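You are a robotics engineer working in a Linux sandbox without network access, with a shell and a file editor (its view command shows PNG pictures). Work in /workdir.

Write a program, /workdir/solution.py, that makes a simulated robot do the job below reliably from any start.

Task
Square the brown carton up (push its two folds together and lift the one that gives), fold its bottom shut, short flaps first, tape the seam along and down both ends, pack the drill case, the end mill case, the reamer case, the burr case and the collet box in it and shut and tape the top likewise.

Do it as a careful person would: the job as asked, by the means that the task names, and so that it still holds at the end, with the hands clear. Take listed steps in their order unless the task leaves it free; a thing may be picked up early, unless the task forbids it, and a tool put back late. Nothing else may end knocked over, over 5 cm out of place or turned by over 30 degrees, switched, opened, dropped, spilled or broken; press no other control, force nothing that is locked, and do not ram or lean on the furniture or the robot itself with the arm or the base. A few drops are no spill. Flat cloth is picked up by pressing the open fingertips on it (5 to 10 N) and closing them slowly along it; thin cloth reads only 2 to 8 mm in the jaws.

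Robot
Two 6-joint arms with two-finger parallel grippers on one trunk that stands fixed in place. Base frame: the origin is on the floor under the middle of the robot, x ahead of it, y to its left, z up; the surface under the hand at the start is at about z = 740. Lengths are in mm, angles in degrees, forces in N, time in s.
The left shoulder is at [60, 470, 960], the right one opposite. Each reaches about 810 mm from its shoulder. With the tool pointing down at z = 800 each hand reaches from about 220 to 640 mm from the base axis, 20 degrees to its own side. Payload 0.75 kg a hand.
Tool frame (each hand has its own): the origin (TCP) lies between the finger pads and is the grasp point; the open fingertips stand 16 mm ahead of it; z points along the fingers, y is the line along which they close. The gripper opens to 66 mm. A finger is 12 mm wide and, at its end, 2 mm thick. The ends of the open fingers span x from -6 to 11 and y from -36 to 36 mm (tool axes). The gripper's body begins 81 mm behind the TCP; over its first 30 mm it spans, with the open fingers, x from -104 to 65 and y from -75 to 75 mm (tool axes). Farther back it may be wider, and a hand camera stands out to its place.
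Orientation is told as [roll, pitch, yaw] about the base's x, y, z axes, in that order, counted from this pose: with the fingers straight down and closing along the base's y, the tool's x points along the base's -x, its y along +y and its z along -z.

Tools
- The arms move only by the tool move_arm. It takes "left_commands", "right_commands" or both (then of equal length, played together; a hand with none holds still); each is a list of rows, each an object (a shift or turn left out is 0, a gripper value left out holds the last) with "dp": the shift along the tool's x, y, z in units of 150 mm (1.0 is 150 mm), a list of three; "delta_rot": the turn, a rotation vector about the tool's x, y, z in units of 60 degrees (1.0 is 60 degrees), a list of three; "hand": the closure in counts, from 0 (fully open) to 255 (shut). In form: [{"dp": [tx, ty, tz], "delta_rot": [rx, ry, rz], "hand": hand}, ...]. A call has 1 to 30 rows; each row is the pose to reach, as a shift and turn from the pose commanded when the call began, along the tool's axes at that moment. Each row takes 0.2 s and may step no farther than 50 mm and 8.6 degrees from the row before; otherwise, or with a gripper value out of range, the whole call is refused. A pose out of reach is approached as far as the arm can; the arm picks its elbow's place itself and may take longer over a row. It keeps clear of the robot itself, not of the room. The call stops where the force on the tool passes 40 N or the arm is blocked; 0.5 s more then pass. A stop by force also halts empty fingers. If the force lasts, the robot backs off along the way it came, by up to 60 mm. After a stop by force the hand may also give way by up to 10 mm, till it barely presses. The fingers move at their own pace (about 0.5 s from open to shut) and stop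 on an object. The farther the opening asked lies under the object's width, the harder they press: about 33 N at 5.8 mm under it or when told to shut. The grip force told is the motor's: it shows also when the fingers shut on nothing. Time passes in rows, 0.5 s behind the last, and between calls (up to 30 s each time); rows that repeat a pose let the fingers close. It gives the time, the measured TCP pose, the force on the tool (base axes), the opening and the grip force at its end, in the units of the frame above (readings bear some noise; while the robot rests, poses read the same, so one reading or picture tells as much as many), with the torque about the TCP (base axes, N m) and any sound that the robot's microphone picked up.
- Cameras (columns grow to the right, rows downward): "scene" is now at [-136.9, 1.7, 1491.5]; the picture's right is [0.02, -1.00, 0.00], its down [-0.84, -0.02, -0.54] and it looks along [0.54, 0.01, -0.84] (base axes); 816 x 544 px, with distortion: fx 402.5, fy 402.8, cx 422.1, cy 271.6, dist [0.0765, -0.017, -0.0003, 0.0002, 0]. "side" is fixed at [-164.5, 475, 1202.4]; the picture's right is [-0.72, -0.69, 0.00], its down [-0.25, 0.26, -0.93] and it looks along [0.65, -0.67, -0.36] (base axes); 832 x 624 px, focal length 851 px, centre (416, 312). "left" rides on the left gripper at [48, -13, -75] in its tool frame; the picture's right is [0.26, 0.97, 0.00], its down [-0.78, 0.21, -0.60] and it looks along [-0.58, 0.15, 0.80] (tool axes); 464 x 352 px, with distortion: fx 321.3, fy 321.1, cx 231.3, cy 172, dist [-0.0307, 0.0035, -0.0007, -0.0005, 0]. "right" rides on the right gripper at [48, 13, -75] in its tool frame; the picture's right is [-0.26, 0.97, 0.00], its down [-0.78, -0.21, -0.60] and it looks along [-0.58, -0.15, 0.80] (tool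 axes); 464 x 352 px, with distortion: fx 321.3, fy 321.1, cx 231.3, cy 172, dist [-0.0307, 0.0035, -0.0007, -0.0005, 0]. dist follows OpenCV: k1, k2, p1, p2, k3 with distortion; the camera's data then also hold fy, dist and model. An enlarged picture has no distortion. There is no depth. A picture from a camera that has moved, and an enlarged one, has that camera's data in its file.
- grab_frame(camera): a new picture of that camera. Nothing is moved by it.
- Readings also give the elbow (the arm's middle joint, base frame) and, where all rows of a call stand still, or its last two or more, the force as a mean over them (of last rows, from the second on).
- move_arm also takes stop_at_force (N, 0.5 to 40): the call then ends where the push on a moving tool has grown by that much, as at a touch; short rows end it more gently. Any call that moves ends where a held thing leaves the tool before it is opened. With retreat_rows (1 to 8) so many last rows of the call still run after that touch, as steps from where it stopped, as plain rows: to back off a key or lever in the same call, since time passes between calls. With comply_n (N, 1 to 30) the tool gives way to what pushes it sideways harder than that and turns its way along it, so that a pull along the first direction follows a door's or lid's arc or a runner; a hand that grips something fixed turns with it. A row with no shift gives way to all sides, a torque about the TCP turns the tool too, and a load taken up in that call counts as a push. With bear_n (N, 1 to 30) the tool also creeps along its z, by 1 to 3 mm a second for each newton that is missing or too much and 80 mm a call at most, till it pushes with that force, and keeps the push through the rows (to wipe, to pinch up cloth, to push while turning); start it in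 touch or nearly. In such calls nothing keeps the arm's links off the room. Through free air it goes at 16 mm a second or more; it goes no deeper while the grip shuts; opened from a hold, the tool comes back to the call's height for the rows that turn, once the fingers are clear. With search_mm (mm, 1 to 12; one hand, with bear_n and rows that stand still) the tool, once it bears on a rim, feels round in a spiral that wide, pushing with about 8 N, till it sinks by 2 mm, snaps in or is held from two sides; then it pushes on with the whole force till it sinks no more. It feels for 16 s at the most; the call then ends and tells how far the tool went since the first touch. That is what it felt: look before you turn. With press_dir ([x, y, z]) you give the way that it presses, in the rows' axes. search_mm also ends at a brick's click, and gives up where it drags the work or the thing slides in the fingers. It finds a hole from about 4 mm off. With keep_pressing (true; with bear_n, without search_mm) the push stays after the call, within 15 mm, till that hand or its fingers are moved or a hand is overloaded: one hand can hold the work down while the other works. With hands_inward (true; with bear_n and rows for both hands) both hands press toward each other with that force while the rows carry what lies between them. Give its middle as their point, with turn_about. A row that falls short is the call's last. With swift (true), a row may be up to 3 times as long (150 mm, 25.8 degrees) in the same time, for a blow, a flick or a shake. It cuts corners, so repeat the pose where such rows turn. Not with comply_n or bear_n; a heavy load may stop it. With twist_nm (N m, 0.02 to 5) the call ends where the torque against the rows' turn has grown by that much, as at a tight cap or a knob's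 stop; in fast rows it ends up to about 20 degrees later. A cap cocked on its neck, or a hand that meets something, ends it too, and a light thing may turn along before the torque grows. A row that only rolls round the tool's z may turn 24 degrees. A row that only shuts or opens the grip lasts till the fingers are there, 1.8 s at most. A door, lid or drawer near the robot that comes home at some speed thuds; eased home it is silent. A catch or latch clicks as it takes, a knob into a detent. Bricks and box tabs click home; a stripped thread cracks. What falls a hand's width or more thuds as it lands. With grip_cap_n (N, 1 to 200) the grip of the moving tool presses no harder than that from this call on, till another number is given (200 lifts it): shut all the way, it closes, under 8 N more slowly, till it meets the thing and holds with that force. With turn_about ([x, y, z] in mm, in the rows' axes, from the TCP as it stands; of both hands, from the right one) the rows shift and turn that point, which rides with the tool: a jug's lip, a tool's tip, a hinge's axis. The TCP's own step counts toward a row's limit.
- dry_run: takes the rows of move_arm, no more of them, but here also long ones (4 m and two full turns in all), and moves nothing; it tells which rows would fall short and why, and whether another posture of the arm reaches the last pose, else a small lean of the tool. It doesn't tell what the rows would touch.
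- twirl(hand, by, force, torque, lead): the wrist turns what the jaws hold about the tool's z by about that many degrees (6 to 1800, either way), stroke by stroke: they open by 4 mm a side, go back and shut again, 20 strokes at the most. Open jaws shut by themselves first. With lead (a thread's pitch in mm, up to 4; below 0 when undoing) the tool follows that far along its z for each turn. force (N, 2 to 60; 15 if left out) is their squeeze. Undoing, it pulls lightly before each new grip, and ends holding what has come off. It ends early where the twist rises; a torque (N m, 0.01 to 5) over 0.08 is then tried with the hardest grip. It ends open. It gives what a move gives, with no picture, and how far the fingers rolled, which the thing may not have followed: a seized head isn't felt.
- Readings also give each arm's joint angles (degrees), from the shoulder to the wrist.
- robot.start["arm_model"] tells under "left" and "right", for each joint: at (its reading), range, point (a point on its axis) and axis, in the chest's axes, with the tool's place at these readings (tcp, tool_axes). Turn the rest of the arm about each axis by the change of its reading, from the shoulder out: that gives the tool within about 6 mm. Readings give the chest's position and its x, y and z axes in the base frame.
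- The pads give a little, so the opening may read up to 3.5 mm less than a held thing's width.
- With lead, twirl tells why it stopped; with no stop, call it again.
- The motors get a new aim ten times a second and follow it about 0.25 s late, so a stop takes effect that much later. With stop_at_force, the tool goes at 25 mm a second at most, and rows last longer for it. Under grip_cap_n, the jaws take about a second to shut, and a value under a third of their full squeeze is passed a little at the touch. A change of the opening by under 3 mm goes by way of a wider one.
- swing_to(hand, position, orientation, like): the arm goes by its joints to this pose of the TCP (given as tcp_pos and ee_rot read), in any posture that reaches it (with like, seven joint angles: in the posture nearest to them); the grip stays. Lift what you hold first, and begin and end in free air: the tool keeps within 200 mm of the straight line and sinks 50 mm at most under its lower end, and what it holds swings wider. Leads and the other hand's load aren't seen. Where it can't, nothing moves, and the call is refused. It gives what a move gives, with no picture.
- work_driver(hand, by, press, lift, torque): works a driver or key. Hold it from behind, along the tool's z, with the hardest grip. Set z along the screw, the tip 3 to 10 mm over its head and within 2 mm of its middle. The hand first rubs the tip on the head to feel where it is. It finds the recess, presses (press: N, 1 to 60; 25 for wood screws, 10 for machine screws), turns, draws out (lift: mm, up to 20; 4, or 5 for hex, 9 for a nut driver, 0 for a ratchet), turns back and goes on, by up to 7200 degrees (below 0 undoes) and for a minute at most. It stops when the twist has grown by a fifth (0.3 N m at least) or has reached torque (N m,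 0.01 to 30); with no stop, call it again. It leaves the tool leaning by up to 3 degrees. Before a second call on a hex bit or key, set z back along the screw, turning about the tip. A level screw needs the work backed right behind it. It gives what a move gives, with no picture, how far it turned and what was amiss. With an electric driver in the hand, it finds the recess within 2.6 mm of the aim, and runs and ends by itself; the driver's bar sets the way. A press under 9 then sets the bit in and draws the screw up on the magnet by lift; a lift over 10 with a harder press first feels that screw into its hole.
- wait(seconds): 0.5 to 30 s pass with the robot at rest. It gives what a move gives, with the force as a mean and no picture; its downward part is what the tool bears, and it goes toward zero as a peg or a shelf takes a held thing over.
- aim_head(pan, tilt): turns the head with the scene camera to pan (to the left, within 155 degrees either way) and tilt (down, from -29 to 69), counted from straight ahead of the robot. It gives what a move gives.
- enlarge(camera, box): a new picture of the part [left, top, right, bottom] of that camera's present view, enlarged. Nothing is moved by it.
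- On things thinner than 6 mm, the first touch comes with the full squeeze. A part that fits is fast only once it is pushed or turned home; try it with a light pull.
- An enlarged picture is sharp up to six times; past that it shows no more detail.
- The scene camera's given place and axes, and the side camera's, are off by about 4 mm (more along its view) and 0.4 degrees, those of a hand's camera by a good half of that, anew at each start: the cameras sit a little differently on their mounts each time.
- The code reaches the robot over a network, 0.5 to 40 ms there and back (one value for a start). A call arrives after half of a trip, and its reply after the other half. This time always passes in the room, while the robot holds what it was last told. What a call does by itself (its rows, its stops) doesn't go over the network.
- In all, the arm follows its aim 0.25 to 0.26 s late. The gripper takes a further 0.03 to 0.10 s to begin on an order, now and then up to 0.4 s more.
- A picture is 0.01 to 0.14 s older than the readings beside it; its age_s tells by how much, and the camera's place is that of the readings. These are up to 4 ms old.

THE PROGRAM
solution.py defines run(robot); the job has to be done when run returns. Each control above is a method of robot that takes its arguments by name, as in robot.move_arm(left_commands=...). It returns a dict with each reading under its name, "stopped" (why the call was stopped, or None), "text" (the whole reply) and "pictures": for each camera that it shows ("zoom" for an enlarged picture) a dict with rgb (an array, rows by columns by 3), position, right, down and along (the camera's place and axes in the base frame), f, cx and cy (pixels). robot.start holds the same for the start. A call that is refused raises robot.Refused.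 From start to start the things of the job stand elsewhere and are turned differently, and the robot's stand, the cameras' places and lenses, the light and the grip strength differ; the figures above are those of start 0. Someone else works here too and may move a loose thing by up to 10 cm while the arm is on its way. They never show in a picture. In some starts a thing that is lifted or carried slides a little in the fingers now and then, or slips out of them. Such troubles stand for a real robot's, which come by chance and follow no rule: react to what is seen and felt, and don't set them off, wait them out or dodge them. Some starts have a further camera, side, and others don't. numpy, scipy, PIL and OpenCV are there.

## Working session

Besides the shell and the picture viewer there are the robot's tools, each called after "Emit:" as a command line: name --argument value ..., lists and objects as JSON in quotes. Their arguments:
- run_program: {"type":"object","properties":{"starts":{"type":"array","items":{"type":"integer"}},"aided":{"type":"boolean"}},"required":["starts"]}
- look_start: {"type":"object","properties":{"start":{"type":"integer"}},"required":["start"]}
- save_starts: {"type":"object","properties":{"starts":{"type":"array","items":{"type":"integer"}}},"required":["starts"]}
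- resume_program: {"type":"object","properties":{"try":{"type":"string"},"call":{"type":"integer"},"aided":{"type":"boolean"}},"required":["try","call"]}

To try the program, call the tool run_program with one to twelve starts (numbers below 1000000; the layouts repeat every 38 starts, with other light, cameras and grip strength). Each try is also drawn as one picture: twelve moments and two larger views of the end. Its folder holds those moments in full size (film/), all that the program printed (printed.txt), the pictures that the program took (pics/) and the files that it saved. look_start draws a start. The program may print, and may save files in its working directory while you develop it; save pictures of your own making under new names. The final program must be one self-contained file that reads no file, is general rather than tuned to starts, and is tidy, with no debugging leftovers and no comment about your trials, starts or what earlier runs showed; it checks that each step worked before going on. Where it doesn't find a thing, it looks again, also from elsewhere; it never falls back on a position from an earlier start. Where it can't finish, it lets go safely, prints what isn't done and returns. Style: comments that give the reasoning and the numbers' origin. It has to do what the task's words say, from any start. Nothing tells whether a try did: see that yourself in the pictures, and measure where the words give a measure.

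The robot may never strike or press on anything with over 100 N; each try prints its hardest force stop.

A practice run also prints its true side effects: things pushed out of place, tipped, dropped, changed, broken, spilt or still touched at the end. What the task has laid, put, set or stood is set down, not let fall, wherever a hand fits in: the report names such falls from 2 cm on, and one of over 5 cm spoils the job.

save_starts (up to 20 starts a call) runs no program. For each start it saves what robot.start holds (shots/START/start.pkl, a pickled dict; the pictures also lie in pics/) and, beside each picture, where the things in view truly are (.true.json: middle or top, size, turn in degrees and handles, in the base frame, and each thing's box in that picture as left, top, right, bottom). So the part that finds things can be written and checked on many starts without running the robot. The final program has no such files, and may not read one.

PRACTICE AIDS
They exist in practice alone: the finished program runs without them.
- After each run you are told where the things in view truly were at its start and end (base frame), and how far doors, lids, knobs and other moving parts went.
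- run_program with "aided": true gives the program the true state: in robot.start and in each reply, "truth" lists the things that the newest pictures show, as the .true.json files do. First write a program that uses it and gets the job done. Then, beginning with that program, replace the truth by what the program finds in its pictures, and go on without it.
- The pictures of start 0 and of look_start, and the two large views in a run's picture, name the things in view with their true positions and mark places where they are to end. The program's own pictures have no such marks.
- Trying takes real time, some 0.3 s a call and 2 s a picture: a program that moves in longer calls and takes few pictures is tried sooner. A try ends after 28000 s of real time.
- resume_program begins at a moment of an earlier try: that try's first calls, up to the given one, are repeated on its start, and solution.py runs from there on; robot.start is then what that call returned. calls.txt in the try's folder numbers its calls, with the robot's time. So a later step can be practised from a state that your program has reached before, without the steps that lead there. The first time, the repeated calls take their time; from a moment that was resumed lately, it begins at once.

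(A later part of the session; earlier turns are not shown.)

View /workdir/runs/003_start0/pics/002_zoom.png

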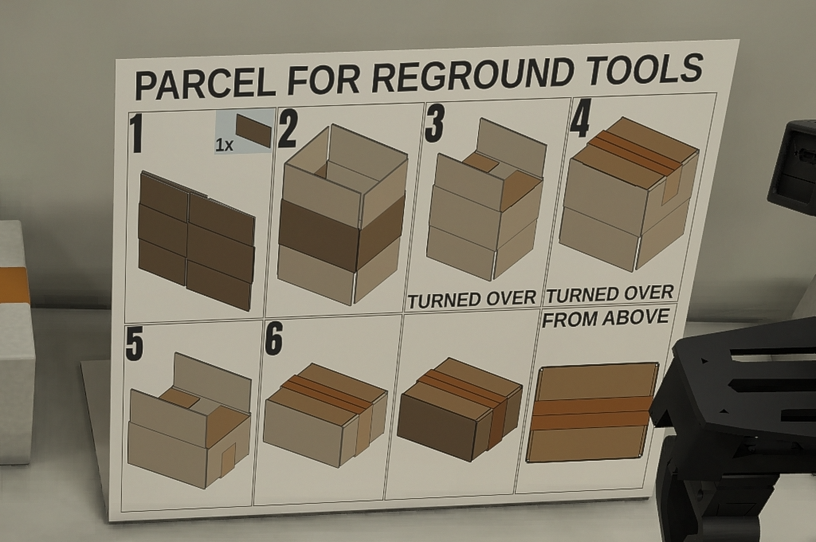

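View /workdir/runs/003_start0/pics/003_zoom.png

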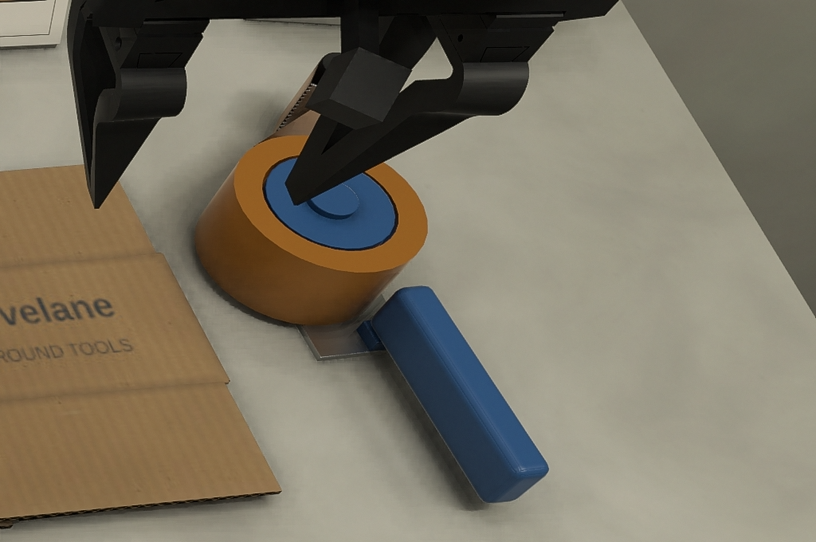

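View /workdir/runs/003_start0/pics/005_zoom.png

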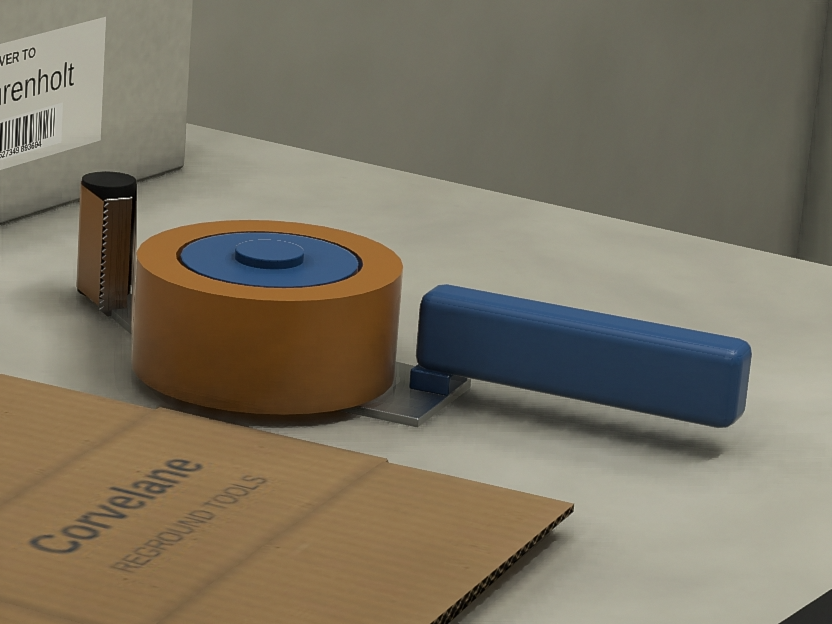

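View /workdir/runs/003_start0/pics/006_zoom.png

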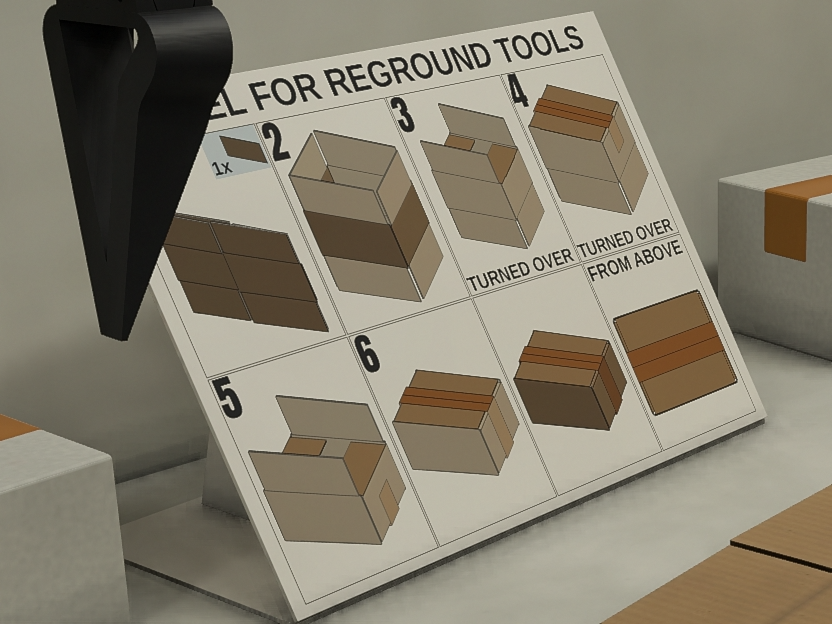

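View /workdir/runs/003_start0/pics/007_zoom.png

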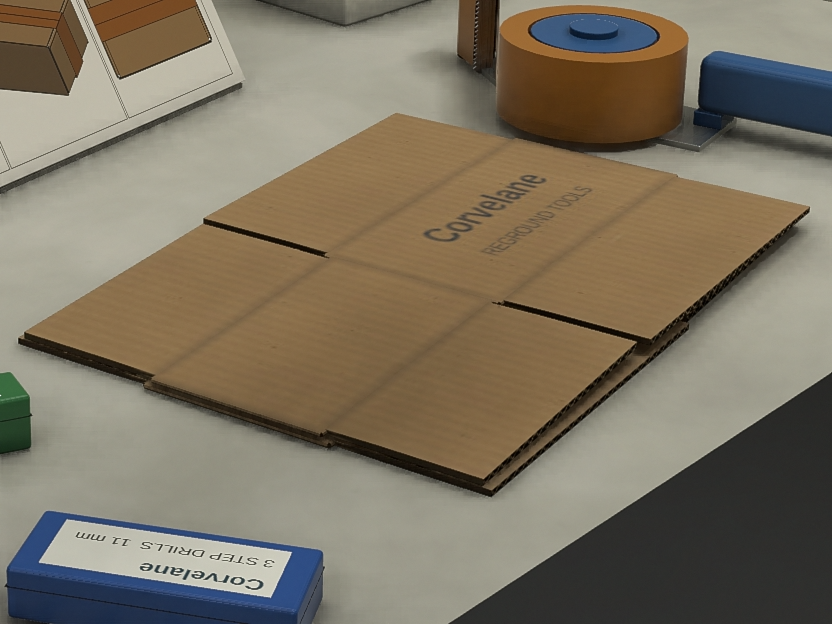

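View /workdir/runs/003_start0/film.png

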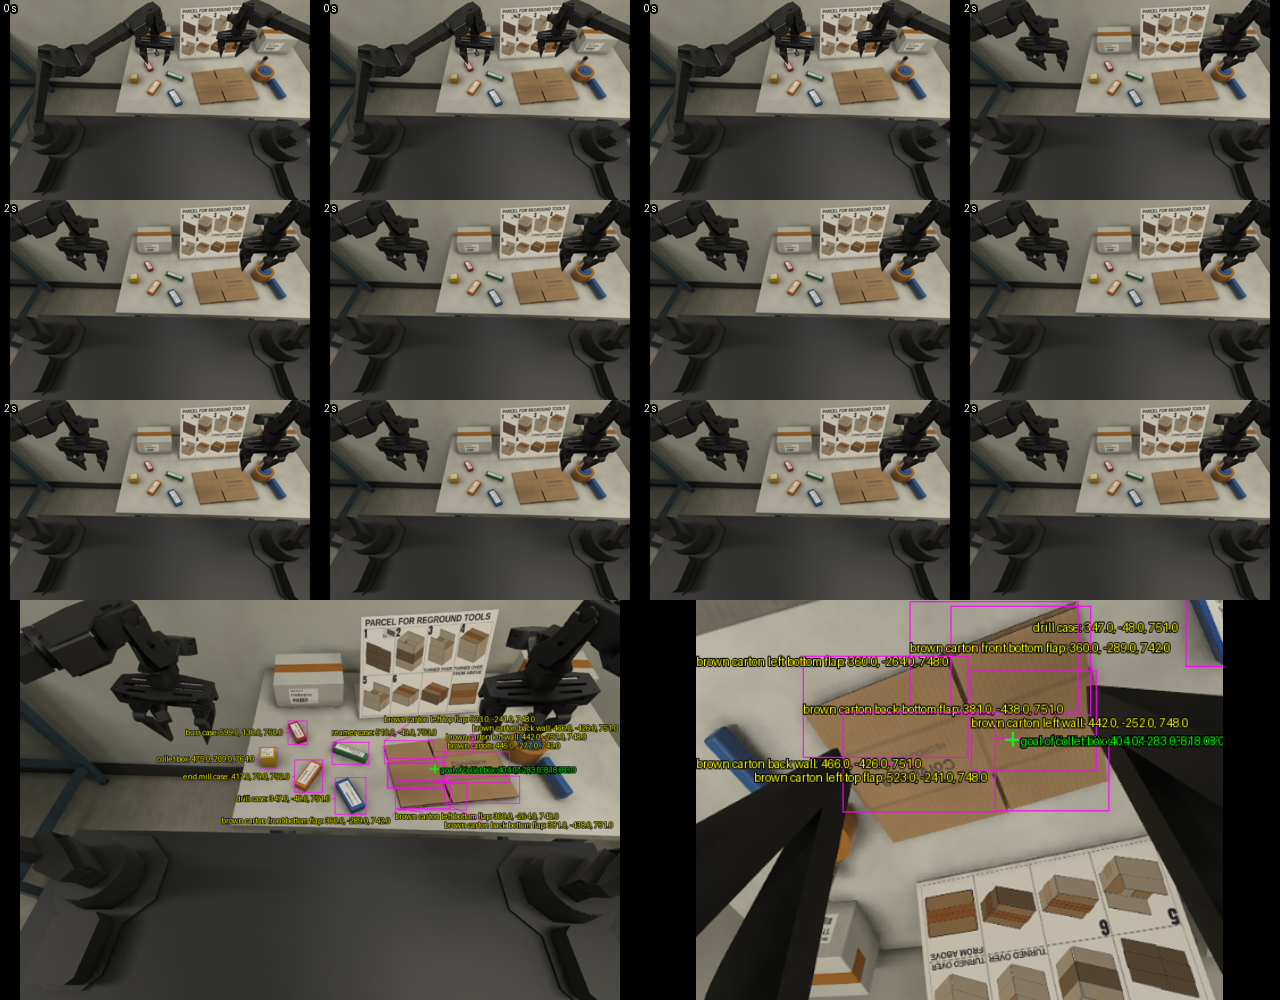

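```bash
cd /workdir; mkdir -p dev; cat > dev/kin.py <<'E'
import numpy as np
from scipy.spatial.transform import Rotation as Rot
A=np.array
def rot(axis,deg):
    a=A(axis,float); return Rot.from_rotvec(a/np.linalg.norm(a)*np.radians(deg)).as_matrix()
X,Y,Z=np.eye(3)
R0=np.diag([-1.,1,-1])
def rpy2R(r): return Rot.from_euler('xyz',r,degrees=True).as_matrix()@R0
def R2rpy(R): return Rot.from_matrix(R@R0.T).as_euler('xyz',degrees=True)
def unit(v): v=A(v,float); return v/np.linalg.norm(v)
def frame(z,x=None,y=None):
    z=unit(z)
    if x is not None:
        x=unit(A(x,float)-z*np.dot(x,z)); y=np.cross(z,x)
    else:
        y=unit(A(y,float)-z*np.dot(y,z)); x=np.cross(y,z)
    return np.column_stack([x,y,z])
SH={'left':A([60,470,960.]),'right':A([60,-470,960.])}
LIM=A([[-175,175],[-104,70],[2,178],[-175,175],[-105,126],[-175,175.]])
def fk(h,q):
    s=1 if h=='right' else -1
    R=rot(Z,s*q[0])@rot(Y,q[1]); e=SH[h]+R@A([60,0,300.])
    R=R@rot(Y,q[2]); w=e+R@A([0,0,300.])
    R=R@rot(Z,s*q[3])@rot(Y,q[4])@rot(Z,s*q[5])
    return w+R[:,2]*200,R,e,w
def ik(h,p,R):
    """both wrist branches; returns list of q, and reach slack"""
    s=1 if h=='right' else -1
    w=p-R[:,2]*200-SH[h]
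    a=np.degrees(np.arctan2(w[1],w[0])); r=np.hypot(w[0],w[1]); d=np.linalg.norm(w)
    L1,L2=np.hypot(60,300),300
    slack=L1+L2-d
    c=np.clip((d*d-L1*L1-L2*L2)/(2*L1*L2),-1,1); el=np.arccos(c)
    sh=np.arctan2(r,w[2])-np.arctan2(L2*np.sin(el),L1+L2*np.cos(el))
    q1=np.degrees(sh)-11.31; q2=np.degrees(el)+11.31
    M=(rot(Z,a)@rot(Y,q1+q2)).T@R
    b=np.degrees(np.arccos(np.clip(M[2,2],-1,1))); r1=np.degrees(np.arctan2(M[1,2],M[0,2])); r2=np.degrees(np.arctan2(M[2,1],-M[2,0]))
    wr=lambda x:(x+180)%360-180
    return [A([s*a,q1,q2,s*r1,b,s*r2]),A([s*a,q1,q2,s*wr(r1+180),-b,s*wr(r2+180)])],slack
def rays(pic,uv):
    import cv2
    uv=A(uv,float).reshape(-1,1,2)
    K=A([[pic['f'],0,pic['cx']],[0,pic.get('fy',pic['f']),pic['cy']],[0,0,1]])
    n=cv2.undistortPoints(uv,K,A(pic.get('dist',np.zeros(5)),float)).reshape(-1,2)
    return n[:,:1]*A(pic['right'])+n[:,1:]*A(pic['down'])+A(pic['along'])
def onz(pic,uv,z):
    d=rays(pic,uv); o=A(pic['position']); return o+d*((z-o[2])/d[:,2:])
def proj(pic,P):
    P=A(P,float).reshape(-1,3)-A(pic['position'])
    zz=P@A(pic['along']); x=P@A(pic['right'])/zz; y=P@A(pic['down'])/zz
    k1,k2,p1,p2,k3=pic.get('dist',np.zeros(5)); r2=x*x+y*y; g=1+k1*r2+k2*r2*r2+k3*r2**3
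    xd=x*g+2*p1*x*y+p2*(r2+2*x*x); yd=y*g+p1*(r2+2*y*y)+2*p2*x*y
    return np.column_stack([pic['f']*xd+pic['cx'],pic.get('fy',pic['f'])*yd+pic['cy']])
def loadpic(path):
    import json
    from PIL import Image
    p=json.load(open(path.replace('.png','.json'))); p['rgb']=A(Image.open(path).convert('RGB')); return p
E
cat > dev/lib.py <<'E'
from kin import *
import time
np.set_printoptions(precision=1,suppress=True,linewidth=200)
H=('left','right')
class Bot:
    def __init__(s,robot):
        s.r=robot; s.last=robot.start; s.n=0; s.truth={}
        s.pics=dict(robot.start.get('pictures',{}))
        s.nom={}; s.take(robot.start); s.sync()
    def take(s,r):
        if 'left_tcp_pos' in r: s.last=r
        if r.get('truth'):
            t=r['truth']; t=t['things'] if isinstance(t,dict) else t
            s.now={x['name']:x for x in t}; s.truth.update(s.now)
        s.pics.update(r.get('pictures',{}))
        return r
    def call(s,name,**k):
        s.n+=1; return s.take(getattr(s.r,name)(**k))
    def pose(s,h): return A(s.last[h+'_tcp_pos'],float),rpy2R(s.last[h+'_ee_rot'])
    def q(s,h): return np.delete(A(s.last[h+'_joint angles']),2)
    def sync(s,*hs):
        for h in hs or H: s.nom[h]=s.pose(h)
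    def show(s,tag='',hs=H):
        l=s.last
        for h in hs:
            print(f"[{s.n}] {tag} {h[0]} p{A(l[h+'_tcp_pos'])} err{A(l[h+'_tcp_pos'])-s.nom[h][0]} r{A(l[h+'_ee_rot'])} F{A(l[h+'_ft_force'])} w{l[h+'_gripper_width']} g{l[h+'_gripper_force']} q{np.round(s.q(h)).astype(int)}", l['stopped'] or '', l.get('sound',''))
    def path(s,paths,step=30.,ang=7.,grip=None,**k):
        """paths: hand -> list of (p,R); all of equal length; subdivided"""
        hs=list(paths); n=len(paths[hs[0]]); rows={h:[] for h in hs}; cur={h:s.nom[h] for h in hs}
        for i in range(n):
            m=1
            for h in hs:
                p,R=paths[h][i]; m=max(m,np.linalg.norm(p-cur[h][0])/step,np.degrees(Rot.from_matrix(cur[h][1].T@R).magnitude())/ang)
            m=int(np.ceil(m-1e-6))
            for h in hs:
                p,R=paths[h][i]; rv=Rot.from_matrix(cur[h][1].T@R).as_rotvec()
                rows[h]+=[(cur[h][0]+(p-cur[h][0])*j/m,cur[h][1]@Rot.from_rotvec(rv*j/m).as_matrix()) for j in range(1,m+1)]
                cur[h]=(A(p,float),R)
        N=len(rows[hs[0]]); i=0
        while i<N:
            j=min(N,i+30); kw={}
            for h in hs:
                p0,Rr=s.nom[h]
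                for jj in range(i,j):
                    if Rot.from_matrix(Rr.T@rows[h][jj][1]).magnitude()>2.9: j=jj;break
            for h in hs:
                p0,Rr=s.nom[h]; out=[]
                for p,R in rows[h][i:j]:
                    d={'dp':(Rr.T@(p-p0)/150).tolist(),'delta_rot':(Rot.from_matrix(Rr.T@R).as_rotvec(degrees=True)/60).tolist()}
                    if grip and h in grip: d['hand']=int(round(255*(1-min(grip[h],66)/66)))
                    out.append(d)
                kw[h+'_commands']=out
            r=s.call('move_arm',**kw,**k)
            for h in hs: s.nom[h]=rows[h][j-1]
            if r['stopped'] or 'bear_n' in k:
                if r['stopped']: print('STOP',r['stopped'])
                s.sync(*hs)
                if r['stopped']: return r
            i=j
        return r
    def go(s,h,p=None,R=None,w=None,fix=0,**k):
        p=s.nom[h][0] if p is None else A(p,float); R=s.nom[h][1] if R is None else R
        r=s.path({h:[(p,R)]},grip=None if w is None else {h:w},**k)
        for _ in range(fix):
            s.sync(h); r=s.path({h:[(p,R)]})
        return r
    def go2(s,l,r,wl=None,wr=None,fix=0,**k):
        g={h:w for h,w in zip(H,(wl,wr)) if w is not None}
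        P={'left':[(A(l[0],float),l[1])],'right':[(A(r[0],float),r[1])]}
        o=s.path(P,grip=g,**k)
        for _ in range(fix):
            s.sync(); o=s.path(P)
        return o
    def by(s,h,d,**k): return s.go(h,s.nom[h][0]+A(d,float),**k)
    def grip(s,h,w,**k): return s.path({h:[s.nom[h]]*2},grip={h:w},**k)
    def grab(s,c): return s.call('grab_frame',camera=c)['pictures'][c]
    def zoom(s,c,P,size):
        """enlarge about base point P, size mm wide"""
        pic=s.pics[c]; uv=proj(pic,P)[0]; hh,ww=pic['rgb'].shape[:2]
        w=min(ww,size/((A(P)-pic['position'])@pic['along'])*pic['f']); hgt=w*hh/ww
        l=np.clip(uv[0]-w/2,0,ww-w); t=np.clip(uv[1]-hgt/2,0,hh-hgt)
        return s.call('enlarge',camera=c,box=[int(l),int(t),int(l+w),int(t+hgt)])['pictures']['zoom']
    def angles(s):
        o={k.replace('brown carton ',''):v['now'] for k,v in s.now.items() if 'now' in v}
        c=s.now.get('brown carton',{})
        print('   T',c.get('centre'),c.get('yaw'),c.get('tilt'),{''.join(w[0] for w in k.split()):v for k,v in sorted(o.items())})
E
cat > dev/sheet.py <<'E'
import sys,glob,os
from PIL import Image,ImageDraw
# usage: sheet.py run [cols] [width] [glob]
run=sys.argv[1]
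if run=='last': run=sorted(glob.glob('/workdir/runs/*'),key=lambda s:int(os.path.basename(s).split('_')[0]))[-1]
elif not os.path.isdir(run): run=glob.glob(f'/workdir/runs/{run}*')[0]
cols=int(sys.argv[2]) if len(sys.argv)>2 else 3; w=int(sys.argv[3]) if len(sys.argv)>3 else 520
pats=sys.argv[4:] or ['*']
fs=sorted({f for p in pats for f in glob.glob(run+'/pics/'+p+'.png') if not os.path.basename(f).startswith('000')},key=lambda f:int(os.path.basename(f).split('_')[0]))
h=w*3//4; W=Image.new('RGB',(cols*w,max(1,-(-len(fs)//cols))*h))
for k,f in enumerate(fs):
    im=Image.open(f).convert('RGB'); sc=min(w/im.width,h/im.height); im=im.resize((int(im.width*sc),int(im.height*sc)),Image.LANCZOS)
    ImageDraw.Draw(im).text((3,3),os.path.basename(f)[:-4],fill=(255,255,0)); W.paste(im,((k%cols)*w,(k//cols)*h))
W.save('/workdir/view/s.png'); print(run,len(fs))
E
cat > solution.py <<'E'
import sys,os; sys.path.insert(0,'/workdir/dev')
def run(robot):
    print(os.getcwd(), os.path.exists('/workdir/dev/lib.py'))
    from lib import Bot,A,R0,rot,X,Y,Z,fk,ik,frame
    import time
    b=Bot(robot); print(robot.start['truth'] if 0 else '')
    for h in ('left','right'): print(fk(h,b.q(h))[:2],b.pose(h),ik(h,*b.pose(h)))
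    t=time.time()
    b.go2(((260,270,1075),R0),((540,-560,930),rot(Y,30)@R0),fix=1); b.show(); print(time.time()-t)
    b.grab('right'); b.angles()
    b.go('right',(560,-580,880),rot(Y,35)@R0,fix=1); b.show(); b.grab('right')
    b.zoom('right',(600,-580,780),100)
    b.go('right',(250,-400,1150),R0); b.show()
    b.call('aim_head',pan=-40,tilt=42); b.grab('scene')
    b.zoom('scene',(480,-600,770),400)
    b.zoom('scene',(590,-560,770),200)
    b.zoom('side',(590,-560,770),200)
    print(b.truth.get('blue tape gun'))
E
```

```text
(no output)
```

Emit:
run_program --starts '[0]' --aided true

```text
start 0: the program ran to its end; ended at 11 s after 13 calls; force stops 0; side effects: none; picture: runs/004_start0/film.png
truly, at the start (base frame, mm): brown carton middle [445.0, -277.0, 742.0], turned -82.0 degrees; drill case middle [347.0, -48.0, 751.0], turned 27.0 degrees; brown carton inside top [404.0, -283.0, 818.0], turned -82.0 degrees; end mill case middle [417.0, 79.0, 752.0], turned -27.0 degrees; reamer case middle [510.0, -49.0, 753.0], turned 66.0 degrees; burr case middle [599.0, 130.0, 750.0], turned 26.0 degrees; collet box middle [475.0, 209.0, 764.0], turned -87.0 degrees; brown carton left wall middle [442.0, -252.0, 748.0], turned to 2.0 degrees (shut 90.0, open 0.0); brown carton left bottom flap middle [360.0, -264.0, 748.0], turned to 0.0 degrees (shut 90.0, open 0.0); brown carton front bottom flap middle [360.0, -289.0, 742.0], turned to 0.0 degrees (shut 90.0, open 0.0); brown carton left top flap middle [523.0, -241.0, 748.0], turned to 0.0 degrees (shut 90.0, open 0.0); brown carton front top flap middle [531.0, -265.0, 742.0], turned to 0.0 degrees (shut 90.0, open 0.0); brown carton back wall middle [466.0, -426.0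, 751.0], turned to 178.0 degrees (shut 90.0, open 0.0); brown carton back bottom flap middle [381.0, -438.0, 751.0], turned to 0.0 degrees (shut 90.0, open 0.0); brown carton back top flap middle [552.0, -414.0, 751.0], turned to 0.0 degrees (shut 90.0, open 0.0); brown carton right bottom flap middle [388.0, -462.0, 744.0], turned to -0.0 degrees (shut 90.0, open 0.0)
truly, at the end (base frame, mm): brown carton middle [445.0, -277.0, 742.0], turned -82.0 degrees; drill case middle [347.0, -48.0, 751.0], turned 27.0 degrees; brown carton inside top [404.0, -283.0, 818.0], turned -82.0 degrees; end mill case middle [417.0, 79.0, 752.0], turned -27.0 degrees; reamer case middle [510.0, -49.0, 753.0], turned 66.0 degrees; burr case middle [599.0, 130.0, 750.0], turned 26.0 degrees; collet box middle [475.0, 209.0, 764.0], turned -87.0 degrees; brown carton back bottom flap middle [381.0, -438.0, 751.0], turned to 0.0 degrees (shut 90.0, open 0.0)
truly, parts that move: brown carton left wall turns from 90 (shut) to 0 (open) degrees: 2 at the start, 2 to 2 on the way, 2 at the end; brown carton left bottom flap turns from 90 (shut) to 0 (open) degrees: 0 at the start, 0 to 0 on the way, 0 at the end; brown carton front bottom flap turns from 90 (shut) to 0 (open) degrees: 0 at the start, 0 to 0 on the way, 0 at the end; brown carton left top flap turns from 90 (shut) to 0 (open) degrees: 0 at the start, 0 to 0 on the way, 0 at the end; brown carton front top flap turns from 90 (shut) to 0 (open) degrees: 0 at the start, 0 to 0 on the way, 0 at the end; brown carton back wall turns from 90 (shut) to 0 (open) degrees: 178 at the start, 178 to 178 on the way, 178 at the end; brown carton back bottom flap turns from 90 (shut) to 0 (open) degrees: 0 at the start, 0 to 0 on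 the way, 0 at the end; brown carton back top flap turns from 90 (shut) to 0 (open) degrees: 0 at the start, 0 to 0 on the way, 0 at the end
/workdir/runs/004_start0 True

(array([ 349.5,   45.5, 1029.4]), array([[-1.,  0., -0.],
       [ 0.,  1.,  0.],
       [ 0.,  0., -1.]])) (array([ 349.3,   45.8, 1029.5]), array([[-1.,  0., -0.],
       [ 0.,  1.,  0.],
       [ 0.,  0., -1.]])) ([array([ 55.7,  35.6,  42.8,  -0. , 102.7,  55.4]), array([  55.7,   35.6,   42.8,  180. , -102.7, -124.6])], np.float64(22.724211757672265))
(array([ 431.7, -285.1, 1009.7]), array([[-1., -0., -0.],
       [-0.,  1., -0.],
       [ 0., -0., -1.]])) (array([ 431.3, -285.8, 1010. ]), array([[-1., -0., -0.],
       [-0.,  1., -0.],
       [ 0., -0., -1.]])) ([array([26.3, 11.6, 84.5,  0.1, 84.8, 26.1]), array([  26.3,   11.6,   84.5, -179.9,  -84.8, -153.9])], np.float64(119.37011927854724))
[2]  l p[ 259.5  270.4 1074.1] err[-0.5  0.4 -0.9] r[-0.3  0.  -0.1] F[ 3.7 -4.8  2.2] w66.0 g0.1 q[ 45 -15 103   0  92  45]  
[2]  r p[ 538.4 -556.7  930.2] err[-1.6  3.3  0.2] r[ 0.4 29.6  0.2] F[-11.4   1.7  -1.5] w66.1 g0.0 q[ -9  58  26  -5 126 -11]  
1.553236484527588
   T [445.0, -277.0, 742.0] -82.0 0 {'bbf': 0.0, 'btf': 0.0, 'bw': 178.0, 'ftf': 0.0, 'rbf': -0.0, 'rtf': -0.0, 'rw': 2.0}
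[5]  l p[ 259.2  270.9 1074.1] err[-0.8  0.9 -0.9] r[-0.2  0.1 -0.1] F[ 3.  -3.1 -0.1] w66.0 g0.1 q[ 45 -15 103   0  92  45]  
[5]  r p[ 539.1 -559.2  920.1] err[-20.9  20.8  40.1] r[ 0.  30.   0.1] F[-5.8  1.   0.3] w66.1 g0.1 q[ -9  59  26  -5 125 -11]  
[8]  l p[ 258.9  271.3 1074.1] err[-1.1  1.3 -0.9] r[-0.2  0.1 -0.1] F[ 2.8 -2.3 -0.1] w66.0 g0.0 q[ 45 -15 103   0  92  45]  
[8]  r p[ 205.7 -381.6 1156.5] err[-44.3  18.4   6.5] r[-0.6 -4.4  0.4] F[ 0.7  0.3 -3.7] w66.1 g0.0 q[ 35 -34 102  -3 109  33]  
{'name': 'blue tape gun', 'centre': [499.0, -613.0, 769.0], 'size': [307.0, 125.0, 58.0], 'yaw': 9.0, 'tilt': 0, 'foot_top_z': [740.0, 798.0], 'handles': [[409.0, -645.0, 769.0]]}
```

```bash
cd /workdir; python3 dev/sheet.py last 3 600
```

```text
/workdir/runs/004_start0 7
```

View /workdir/view/s.png

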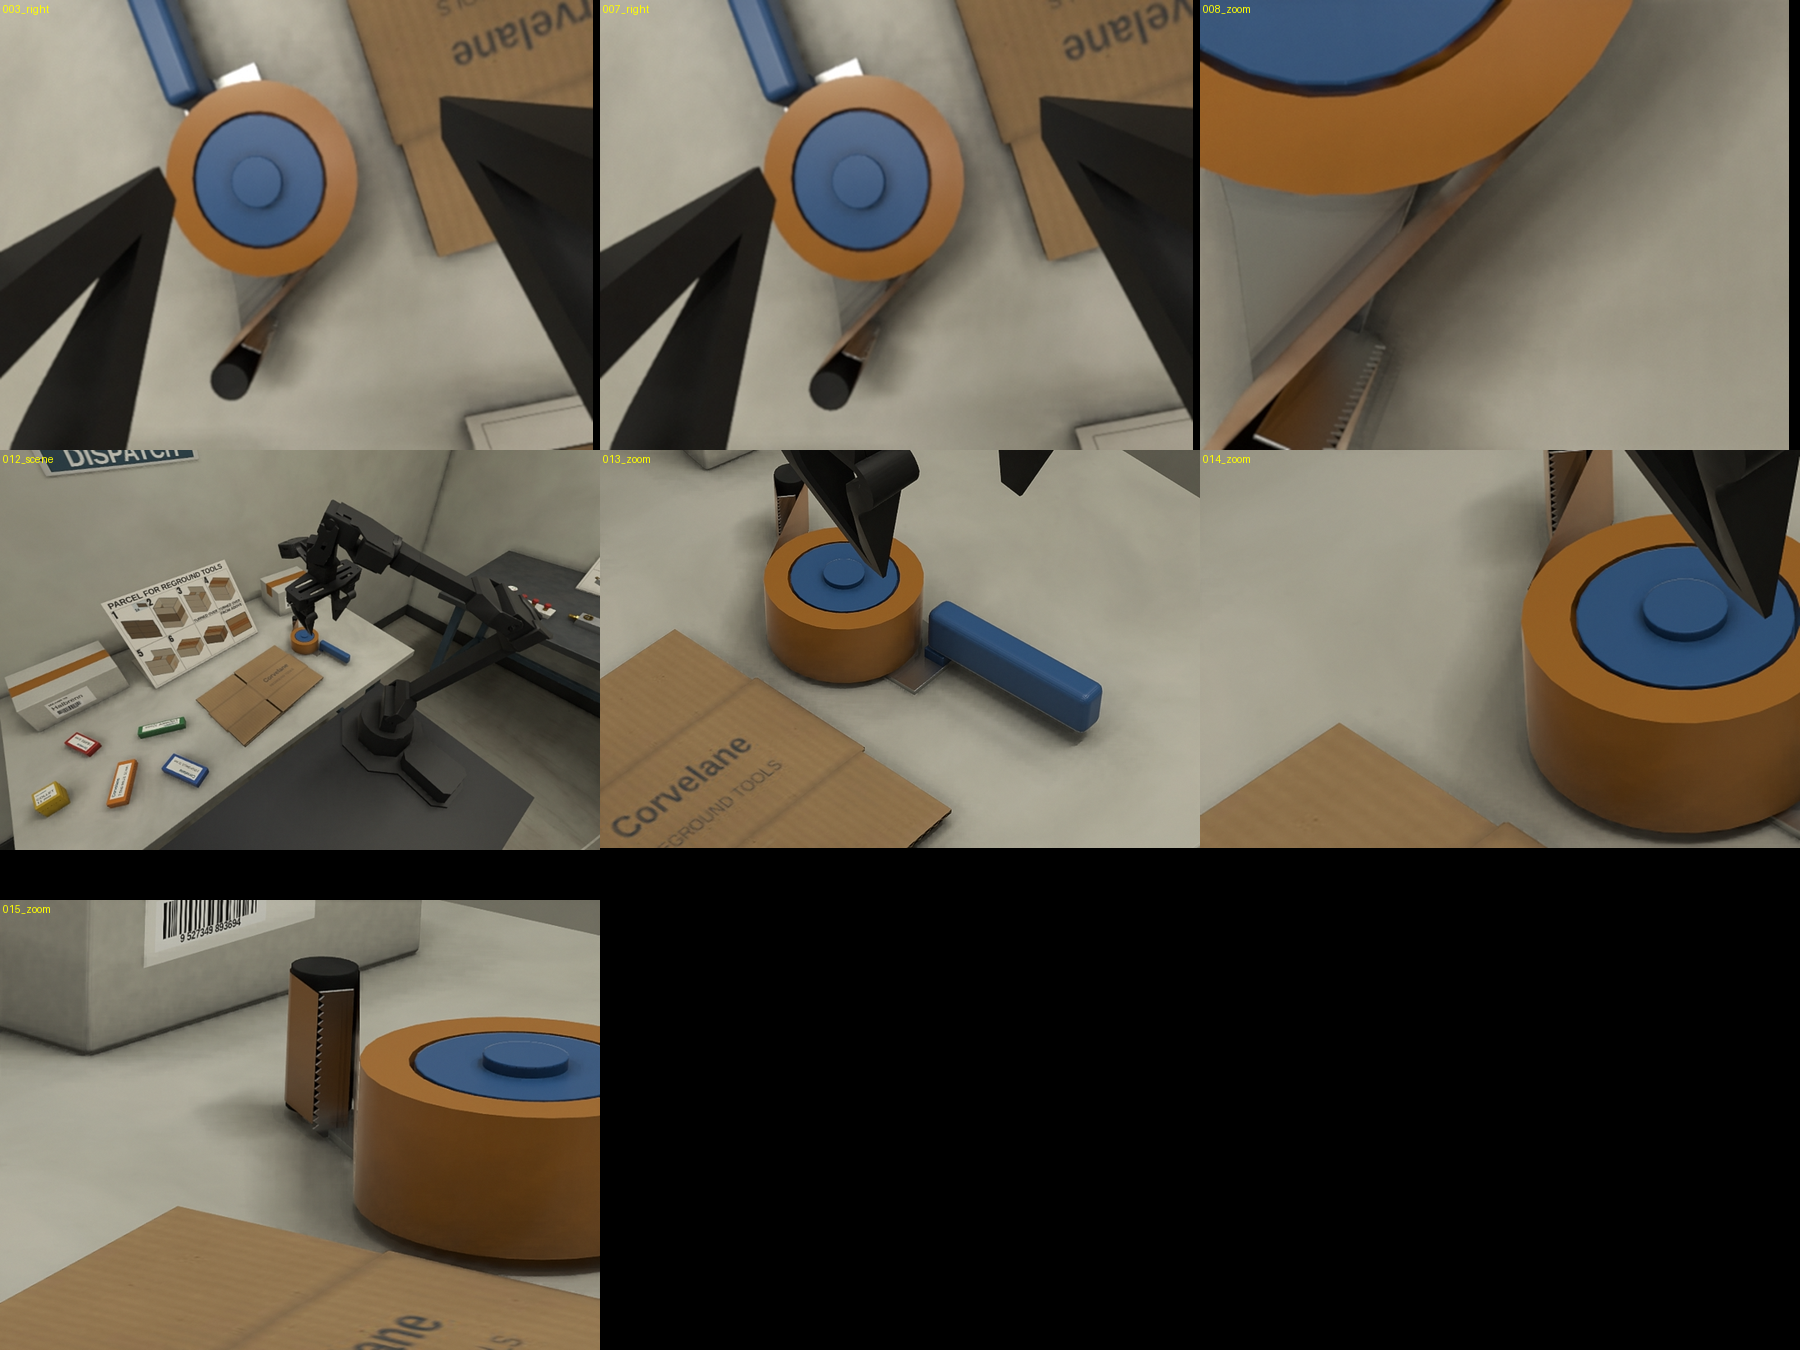

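```bash
cd /workdir; cat runs/004_start0/calls.txt | tr '\n' ';'; cat > dev/ortho.py <<'E'
from kin import *
import cv2
def ortho(pic,c,size,z,res=0.5):
    n=int(size/res); g=(np.arange(n)-n/2)*res
    xx,yy=np.meshgrid(c[0]-g,c[1]-g,indexing='ij')
    uv=proj(pic,np.column_stack([xx.ravel(),yy.ravel(),np.full(n*n,z)])).astype(np.float32).reshape(n,n,2)
    im=cv2.remap(pic['rgb'],uv[...,0],uv[...,1],cv2.INTER_CUBIC)
    for k in range(-1000,1001,20):
        r=int(round((c[0]-k)/res+n/2)); cc=int(round((c[1]-k)/res+n/2))
        if 0<=r<n: im[r,::4]=(0,255,255); cv2.putText(im,str(k),(0,r-1),0,0.35,(255,0,0))
        if 0<=cc<n: im[::4,cc]=(0,255,255); cv2.putText(im,str(k),(cc+1,10),0,0.35,(255,0,0))
    return im
E
cd dev; python3 -c "
from ortho import *
from PIL import Image
a=ortho(loadpic('../runs/004_start0/pics/003_right.png'),(520,-610),360,794,0.4)
b=ortho(loadpic('../runs/004_start0/pics/013_zoom.png'),(500,-610),360,786,0.4)
Image.fromarray(np.hstack([a,b])).save('../view/s.png')"
```

```text
1 3.3 s move_arm;2 4.0 s move_arm;3 4.0 s grab_frame;4 4.7 s move_arm;5 5.4 s move_arm;6 5.4 s grab_frame;7 5.4 s enlarge;8 9.0 s move_arm;9 10.5 s aim_head;10 10.5 s grab_frame;11 10.5 s enlarge;12 10.5 s enlarge;13 10.6 s enlarge;
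```

View /workdir/view/s.png

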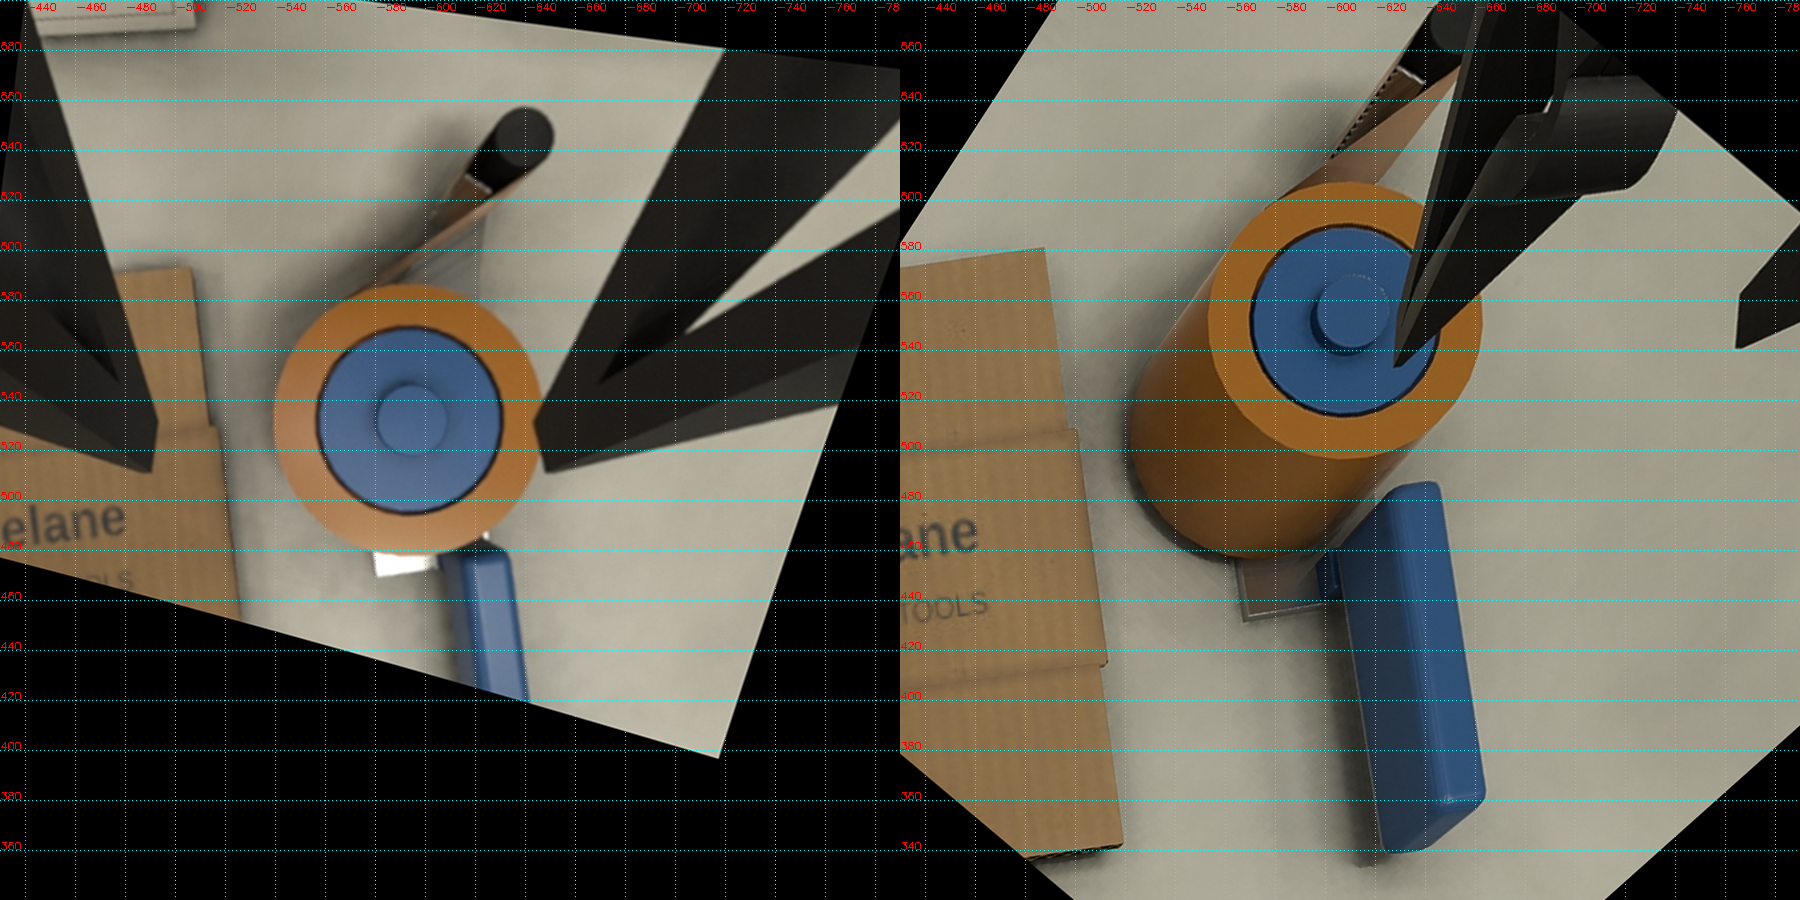

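```bash
cd /workdir; cat > solution.py <<'E'
import sys,os; sys.path.insert(0,'/workdir/dev')
from lib import *
def run(robot):
    b=Bot(robot)
    b.go('left',(260,370,1075))
    b.call('aim_head',pan=-15,tilt=42); pic=b.grab('scene')
    P=A([420,-150,960.]); c=pic['position']
    v=unit(P-c)
    z=unit(np.cross(v,np.cross(-Z,v)))
    import pickle; out=[]
    for x,w in ((-v,66),(-v,0),(np.cross(v,z),0)):
        R=frame(z,x=x); print(ik('right',P,R))
        b.go('right',P,R,w=w,fix=1); b.show(hs=['right'])
        p,R=b.pose('right'); out.append((p,R,b.zoom('scene',p-R[:,2]*110,560)))
    pickle.dump(out,open('/workdir/view/g.pkl','wb'))
E
```

```text
(no output)
```

Emit:
run_program --starts '[3]'

```text
start 3: the program ran to its end; ended at 12 s after 12 calls; force stops 0; side effects: none; picture: runs/005_start3/film.png
truly, at the start (base frame, mm): brown carton middle [435.0, -74.0, 742.0], turned -83.0 degrees; drill case middle [443.0, 242.0, 751.0], turned -17.0 degrees; brown carton inside top [394.0, -80.0, 818.0], turned -83.0 degrees; end mill case middle [648.0, 266.0, 752.0], turned 12.0 degrees; reamer case middle [330.0, 166.0, 753.0], turned 176.0 degrees; burr case middle [357.0, 362.0, 750.0], turned 90.0 degrees; collet box middle [486.0, 162.0, 764.0], turned -6.0 degrees; brown carton left bottom flap middle [350.0, -60.0, 748.0], turned to 0.0 degrees (shut 90.0, open 0.0); brown carton front bottom flap middle [350.0, -85.0, 742.0], turned to 0.0 degrees (shut 90.0, open 0.0); brown carton left wall middle [432.0, -49.0, 748.0], turned to 2.0 degrees (shut 90.0, open 0.0); brown carton back bottom flap middle [369.0, -234.0, 751.0], turned to 0.0 degrees (shut 90.0, open 0.0); brown carton left top flap middle [514.0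, -39.0, 748.0], turned to 0.0 degrees (shut 90.0, open 0.0); brown carton back wall middle [455.0, -223.0, 751.0], turned to 178.0 degrees (shut 90.0, open 0.0); brown carton front top flap middle [521.0, -63.0, 742.0], turned to 0.0 degrees (shut 90.0, open 0.0); brown carton right bottom flap middle [376.0, -258.0, 744.0], turned to -0.0 degrees (shut 90.0, open 0.0); brown carton right wall middle [458.0, -248.0, 744.0], turned to 2.0 degrees (shut 90.0, open 0.0)
truly, at the end (base frame, mm): brown carton middle [435.0, -74.0, 742.0], turned -83.0 degrees; drill case middle [443.0, 242.0, 751.0], turned -17.0 degrees; brown carton inside top [394.0, -80.0, 818.0], turned -83.0 degrees; end mill case middle [648.0, 266.0, 752.0], turned 12.0 degrees; reamer case middle [330.0, 166.0, 753.0], turned 176.0 degrees; burr case middle [357.0, 362.0, 750.0], turned 90.0 degrees; collet box middle [486.0, 162.0, 764.0], turned -6.0 degrees; brown carton back wall middle [455.0, -223.0, 751.0], turned to 178.0 degrees (shut 90.0, open 0.0); brown carton back bottom flap middle [369.0, -234.0, 751.0], turned to 0.0 degrees (shut 90.0, open 0.0); brown carton left wall middle [432.0, -49.0, 748.0], turned to 2.0 degrees (shut 90.0, open 0.0); brown carton front bottom flap middle [350.0, -85.0, 742.0], turned to 0.0 degrees (shut 90.0, open 0.0); brown carton left bottom flap middle [350.0, -60.0, 748.0], turned to 0.0 degrees (shut 90.0, open 0.0); brown carton right wall middle [458.0, -248.0, 744.0], turned to 2.0 degrees (shut 90.0, open 0.0); brown carton right bottom flap middle [376.0, -258.0, 744.0], turned to -0.0 degrees (shut 90.0, open 0.0); brown carton back top flap middle [540.0, -212.0, 751.0], turned to 0.0 degrees (shut 90.0, open 0.0); brown carton front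 top flap middle [521.0, -63.0, 742.0], turned to 0.0 degrees (shut 90.0, open 0.0)
truly, parts that move: brown carton left bottom flap turns from 90 (shut) to 0 (open) degrees: 0 at the start, 0 to 0 on the way, 0 at the end; brown carton front bottom flap turns from 90 (shut) to 0 (open) degrees: 0 at the start, 0 to 0 on the way, 0 at the end; brown carton left wall turns from 90 (shut) to 0 (open) degrees: 2 at the start, 2 to 2 on the way, 2 at the end; brown carton back bottom flap turns from 90 (shut) to 0 (open) degrees: 0 at the start, 0 to 0 on the way, 0 at the end; brown carton left top flap turns from 90 (shut) to 0 (open) degrees: 0 at the start, 0 to 0 on the way, 0 at the end; brown carton back wall turns from 90 (shut) to 0 (open) degrees: 178 at the start, 178 to 178 on the way, 178 at the end; brown carton front top flap turns from 90 (shut) to 0 (open) degrees: 0 at the start, 0 to 0 on the way, 0 at the end; brown carton right bottom flap turns from 90 (shut) to 0 (open) degrees: -0 at the start, -0 to -0 on the way, -0 at the end
([array([ 30.1,  52.4,  36.4,  34.5, 121.8,  53.8]), array([  30.1,   52.4,   36.4, -145.5, -121.8, -126.2])], np.float64(14.441506783192267))
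[5]  r p[ 421.3 -149.6  961.8] err[1.3 0.4 1.8] r[  0.5  44.4 -12.9] F[2.7 1.6 2.2] w66.4 g0.1 q[ 30  53  36  35 122  54]  
([array([ 30.1,  52.4,  36.4,  34.5, 121.8,  53.8]), array([  30.1,   52.4,   36.4, -145.5, -121.8, -126.2])], np.float64(14.441506783192267))
[8]  r p[ 420.9 -149.6  959.1] err[ 0.9  0.4 -0.9] r[  0.   44.8 -13.3] F[-2.7 -1.3 -0.1] w0.0 g19.7 q[ 30  53  36  35 122  54]  
([array([ 30.1,  52.4,  36.4,  34.5, 121.8, 143.8]), array([  30.1,   52.4,   36.4, -145.5, -121.8,  -36.2])], np.float64(14.441506783192267))
[11]  r p[ 420.  -149.9  957.3] err[ 0.   0.1 -2.7] r[ -44.8   -0.4 -103.2] F[-0.1  0.  -2. ] w0.0 g20.3 q[ 30  53  36  34 122 144]
```

```bash
cd /workdir/dev; python3 -c "
from kin import *
import pickle,cv2
from PIL import Image
o=pickle.load(open('../view/g.pkl','rb')); ims=[]
for (p,R,pic),ax in zip(o,(1,1,0)):
    a=np.arange(-150,150,0.5); z=np.arange(-300,40,0.5)
    zz,aa=np.meshgrid(z,a,indexing='ij')
    uv=proj(pic,p+zz.reshape(-1,1)*R[:,2]+aa.reshape(-1,1)*R[:,ax]).astype(np.float32).reshape(*zz.shape,2)
    im=cv2.remap(pic['rgb'],uv[...,0],uv[...,1],cv2.INTER_CUBIC); im=(255*(im/255)**0.55).astype(np.uint8)
    for k in range(-300,40,20): r=(k+300)*2; im[r,::4]=(0,255,255); cv2.putText(im,str(k),(0,r-1),0,0.35,(255,0,0))
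    for k in range(-140,150,20): r=(k+150)*2; im[::4,r]=(0,255,255); cv2.putText(im,str(k),(r,10),0,0.35,(255,0,0))
    ims.append(im)
Image.fromarray(np.hstack(ims)).save('../view/s.png')"
```

```text
(no output)
```

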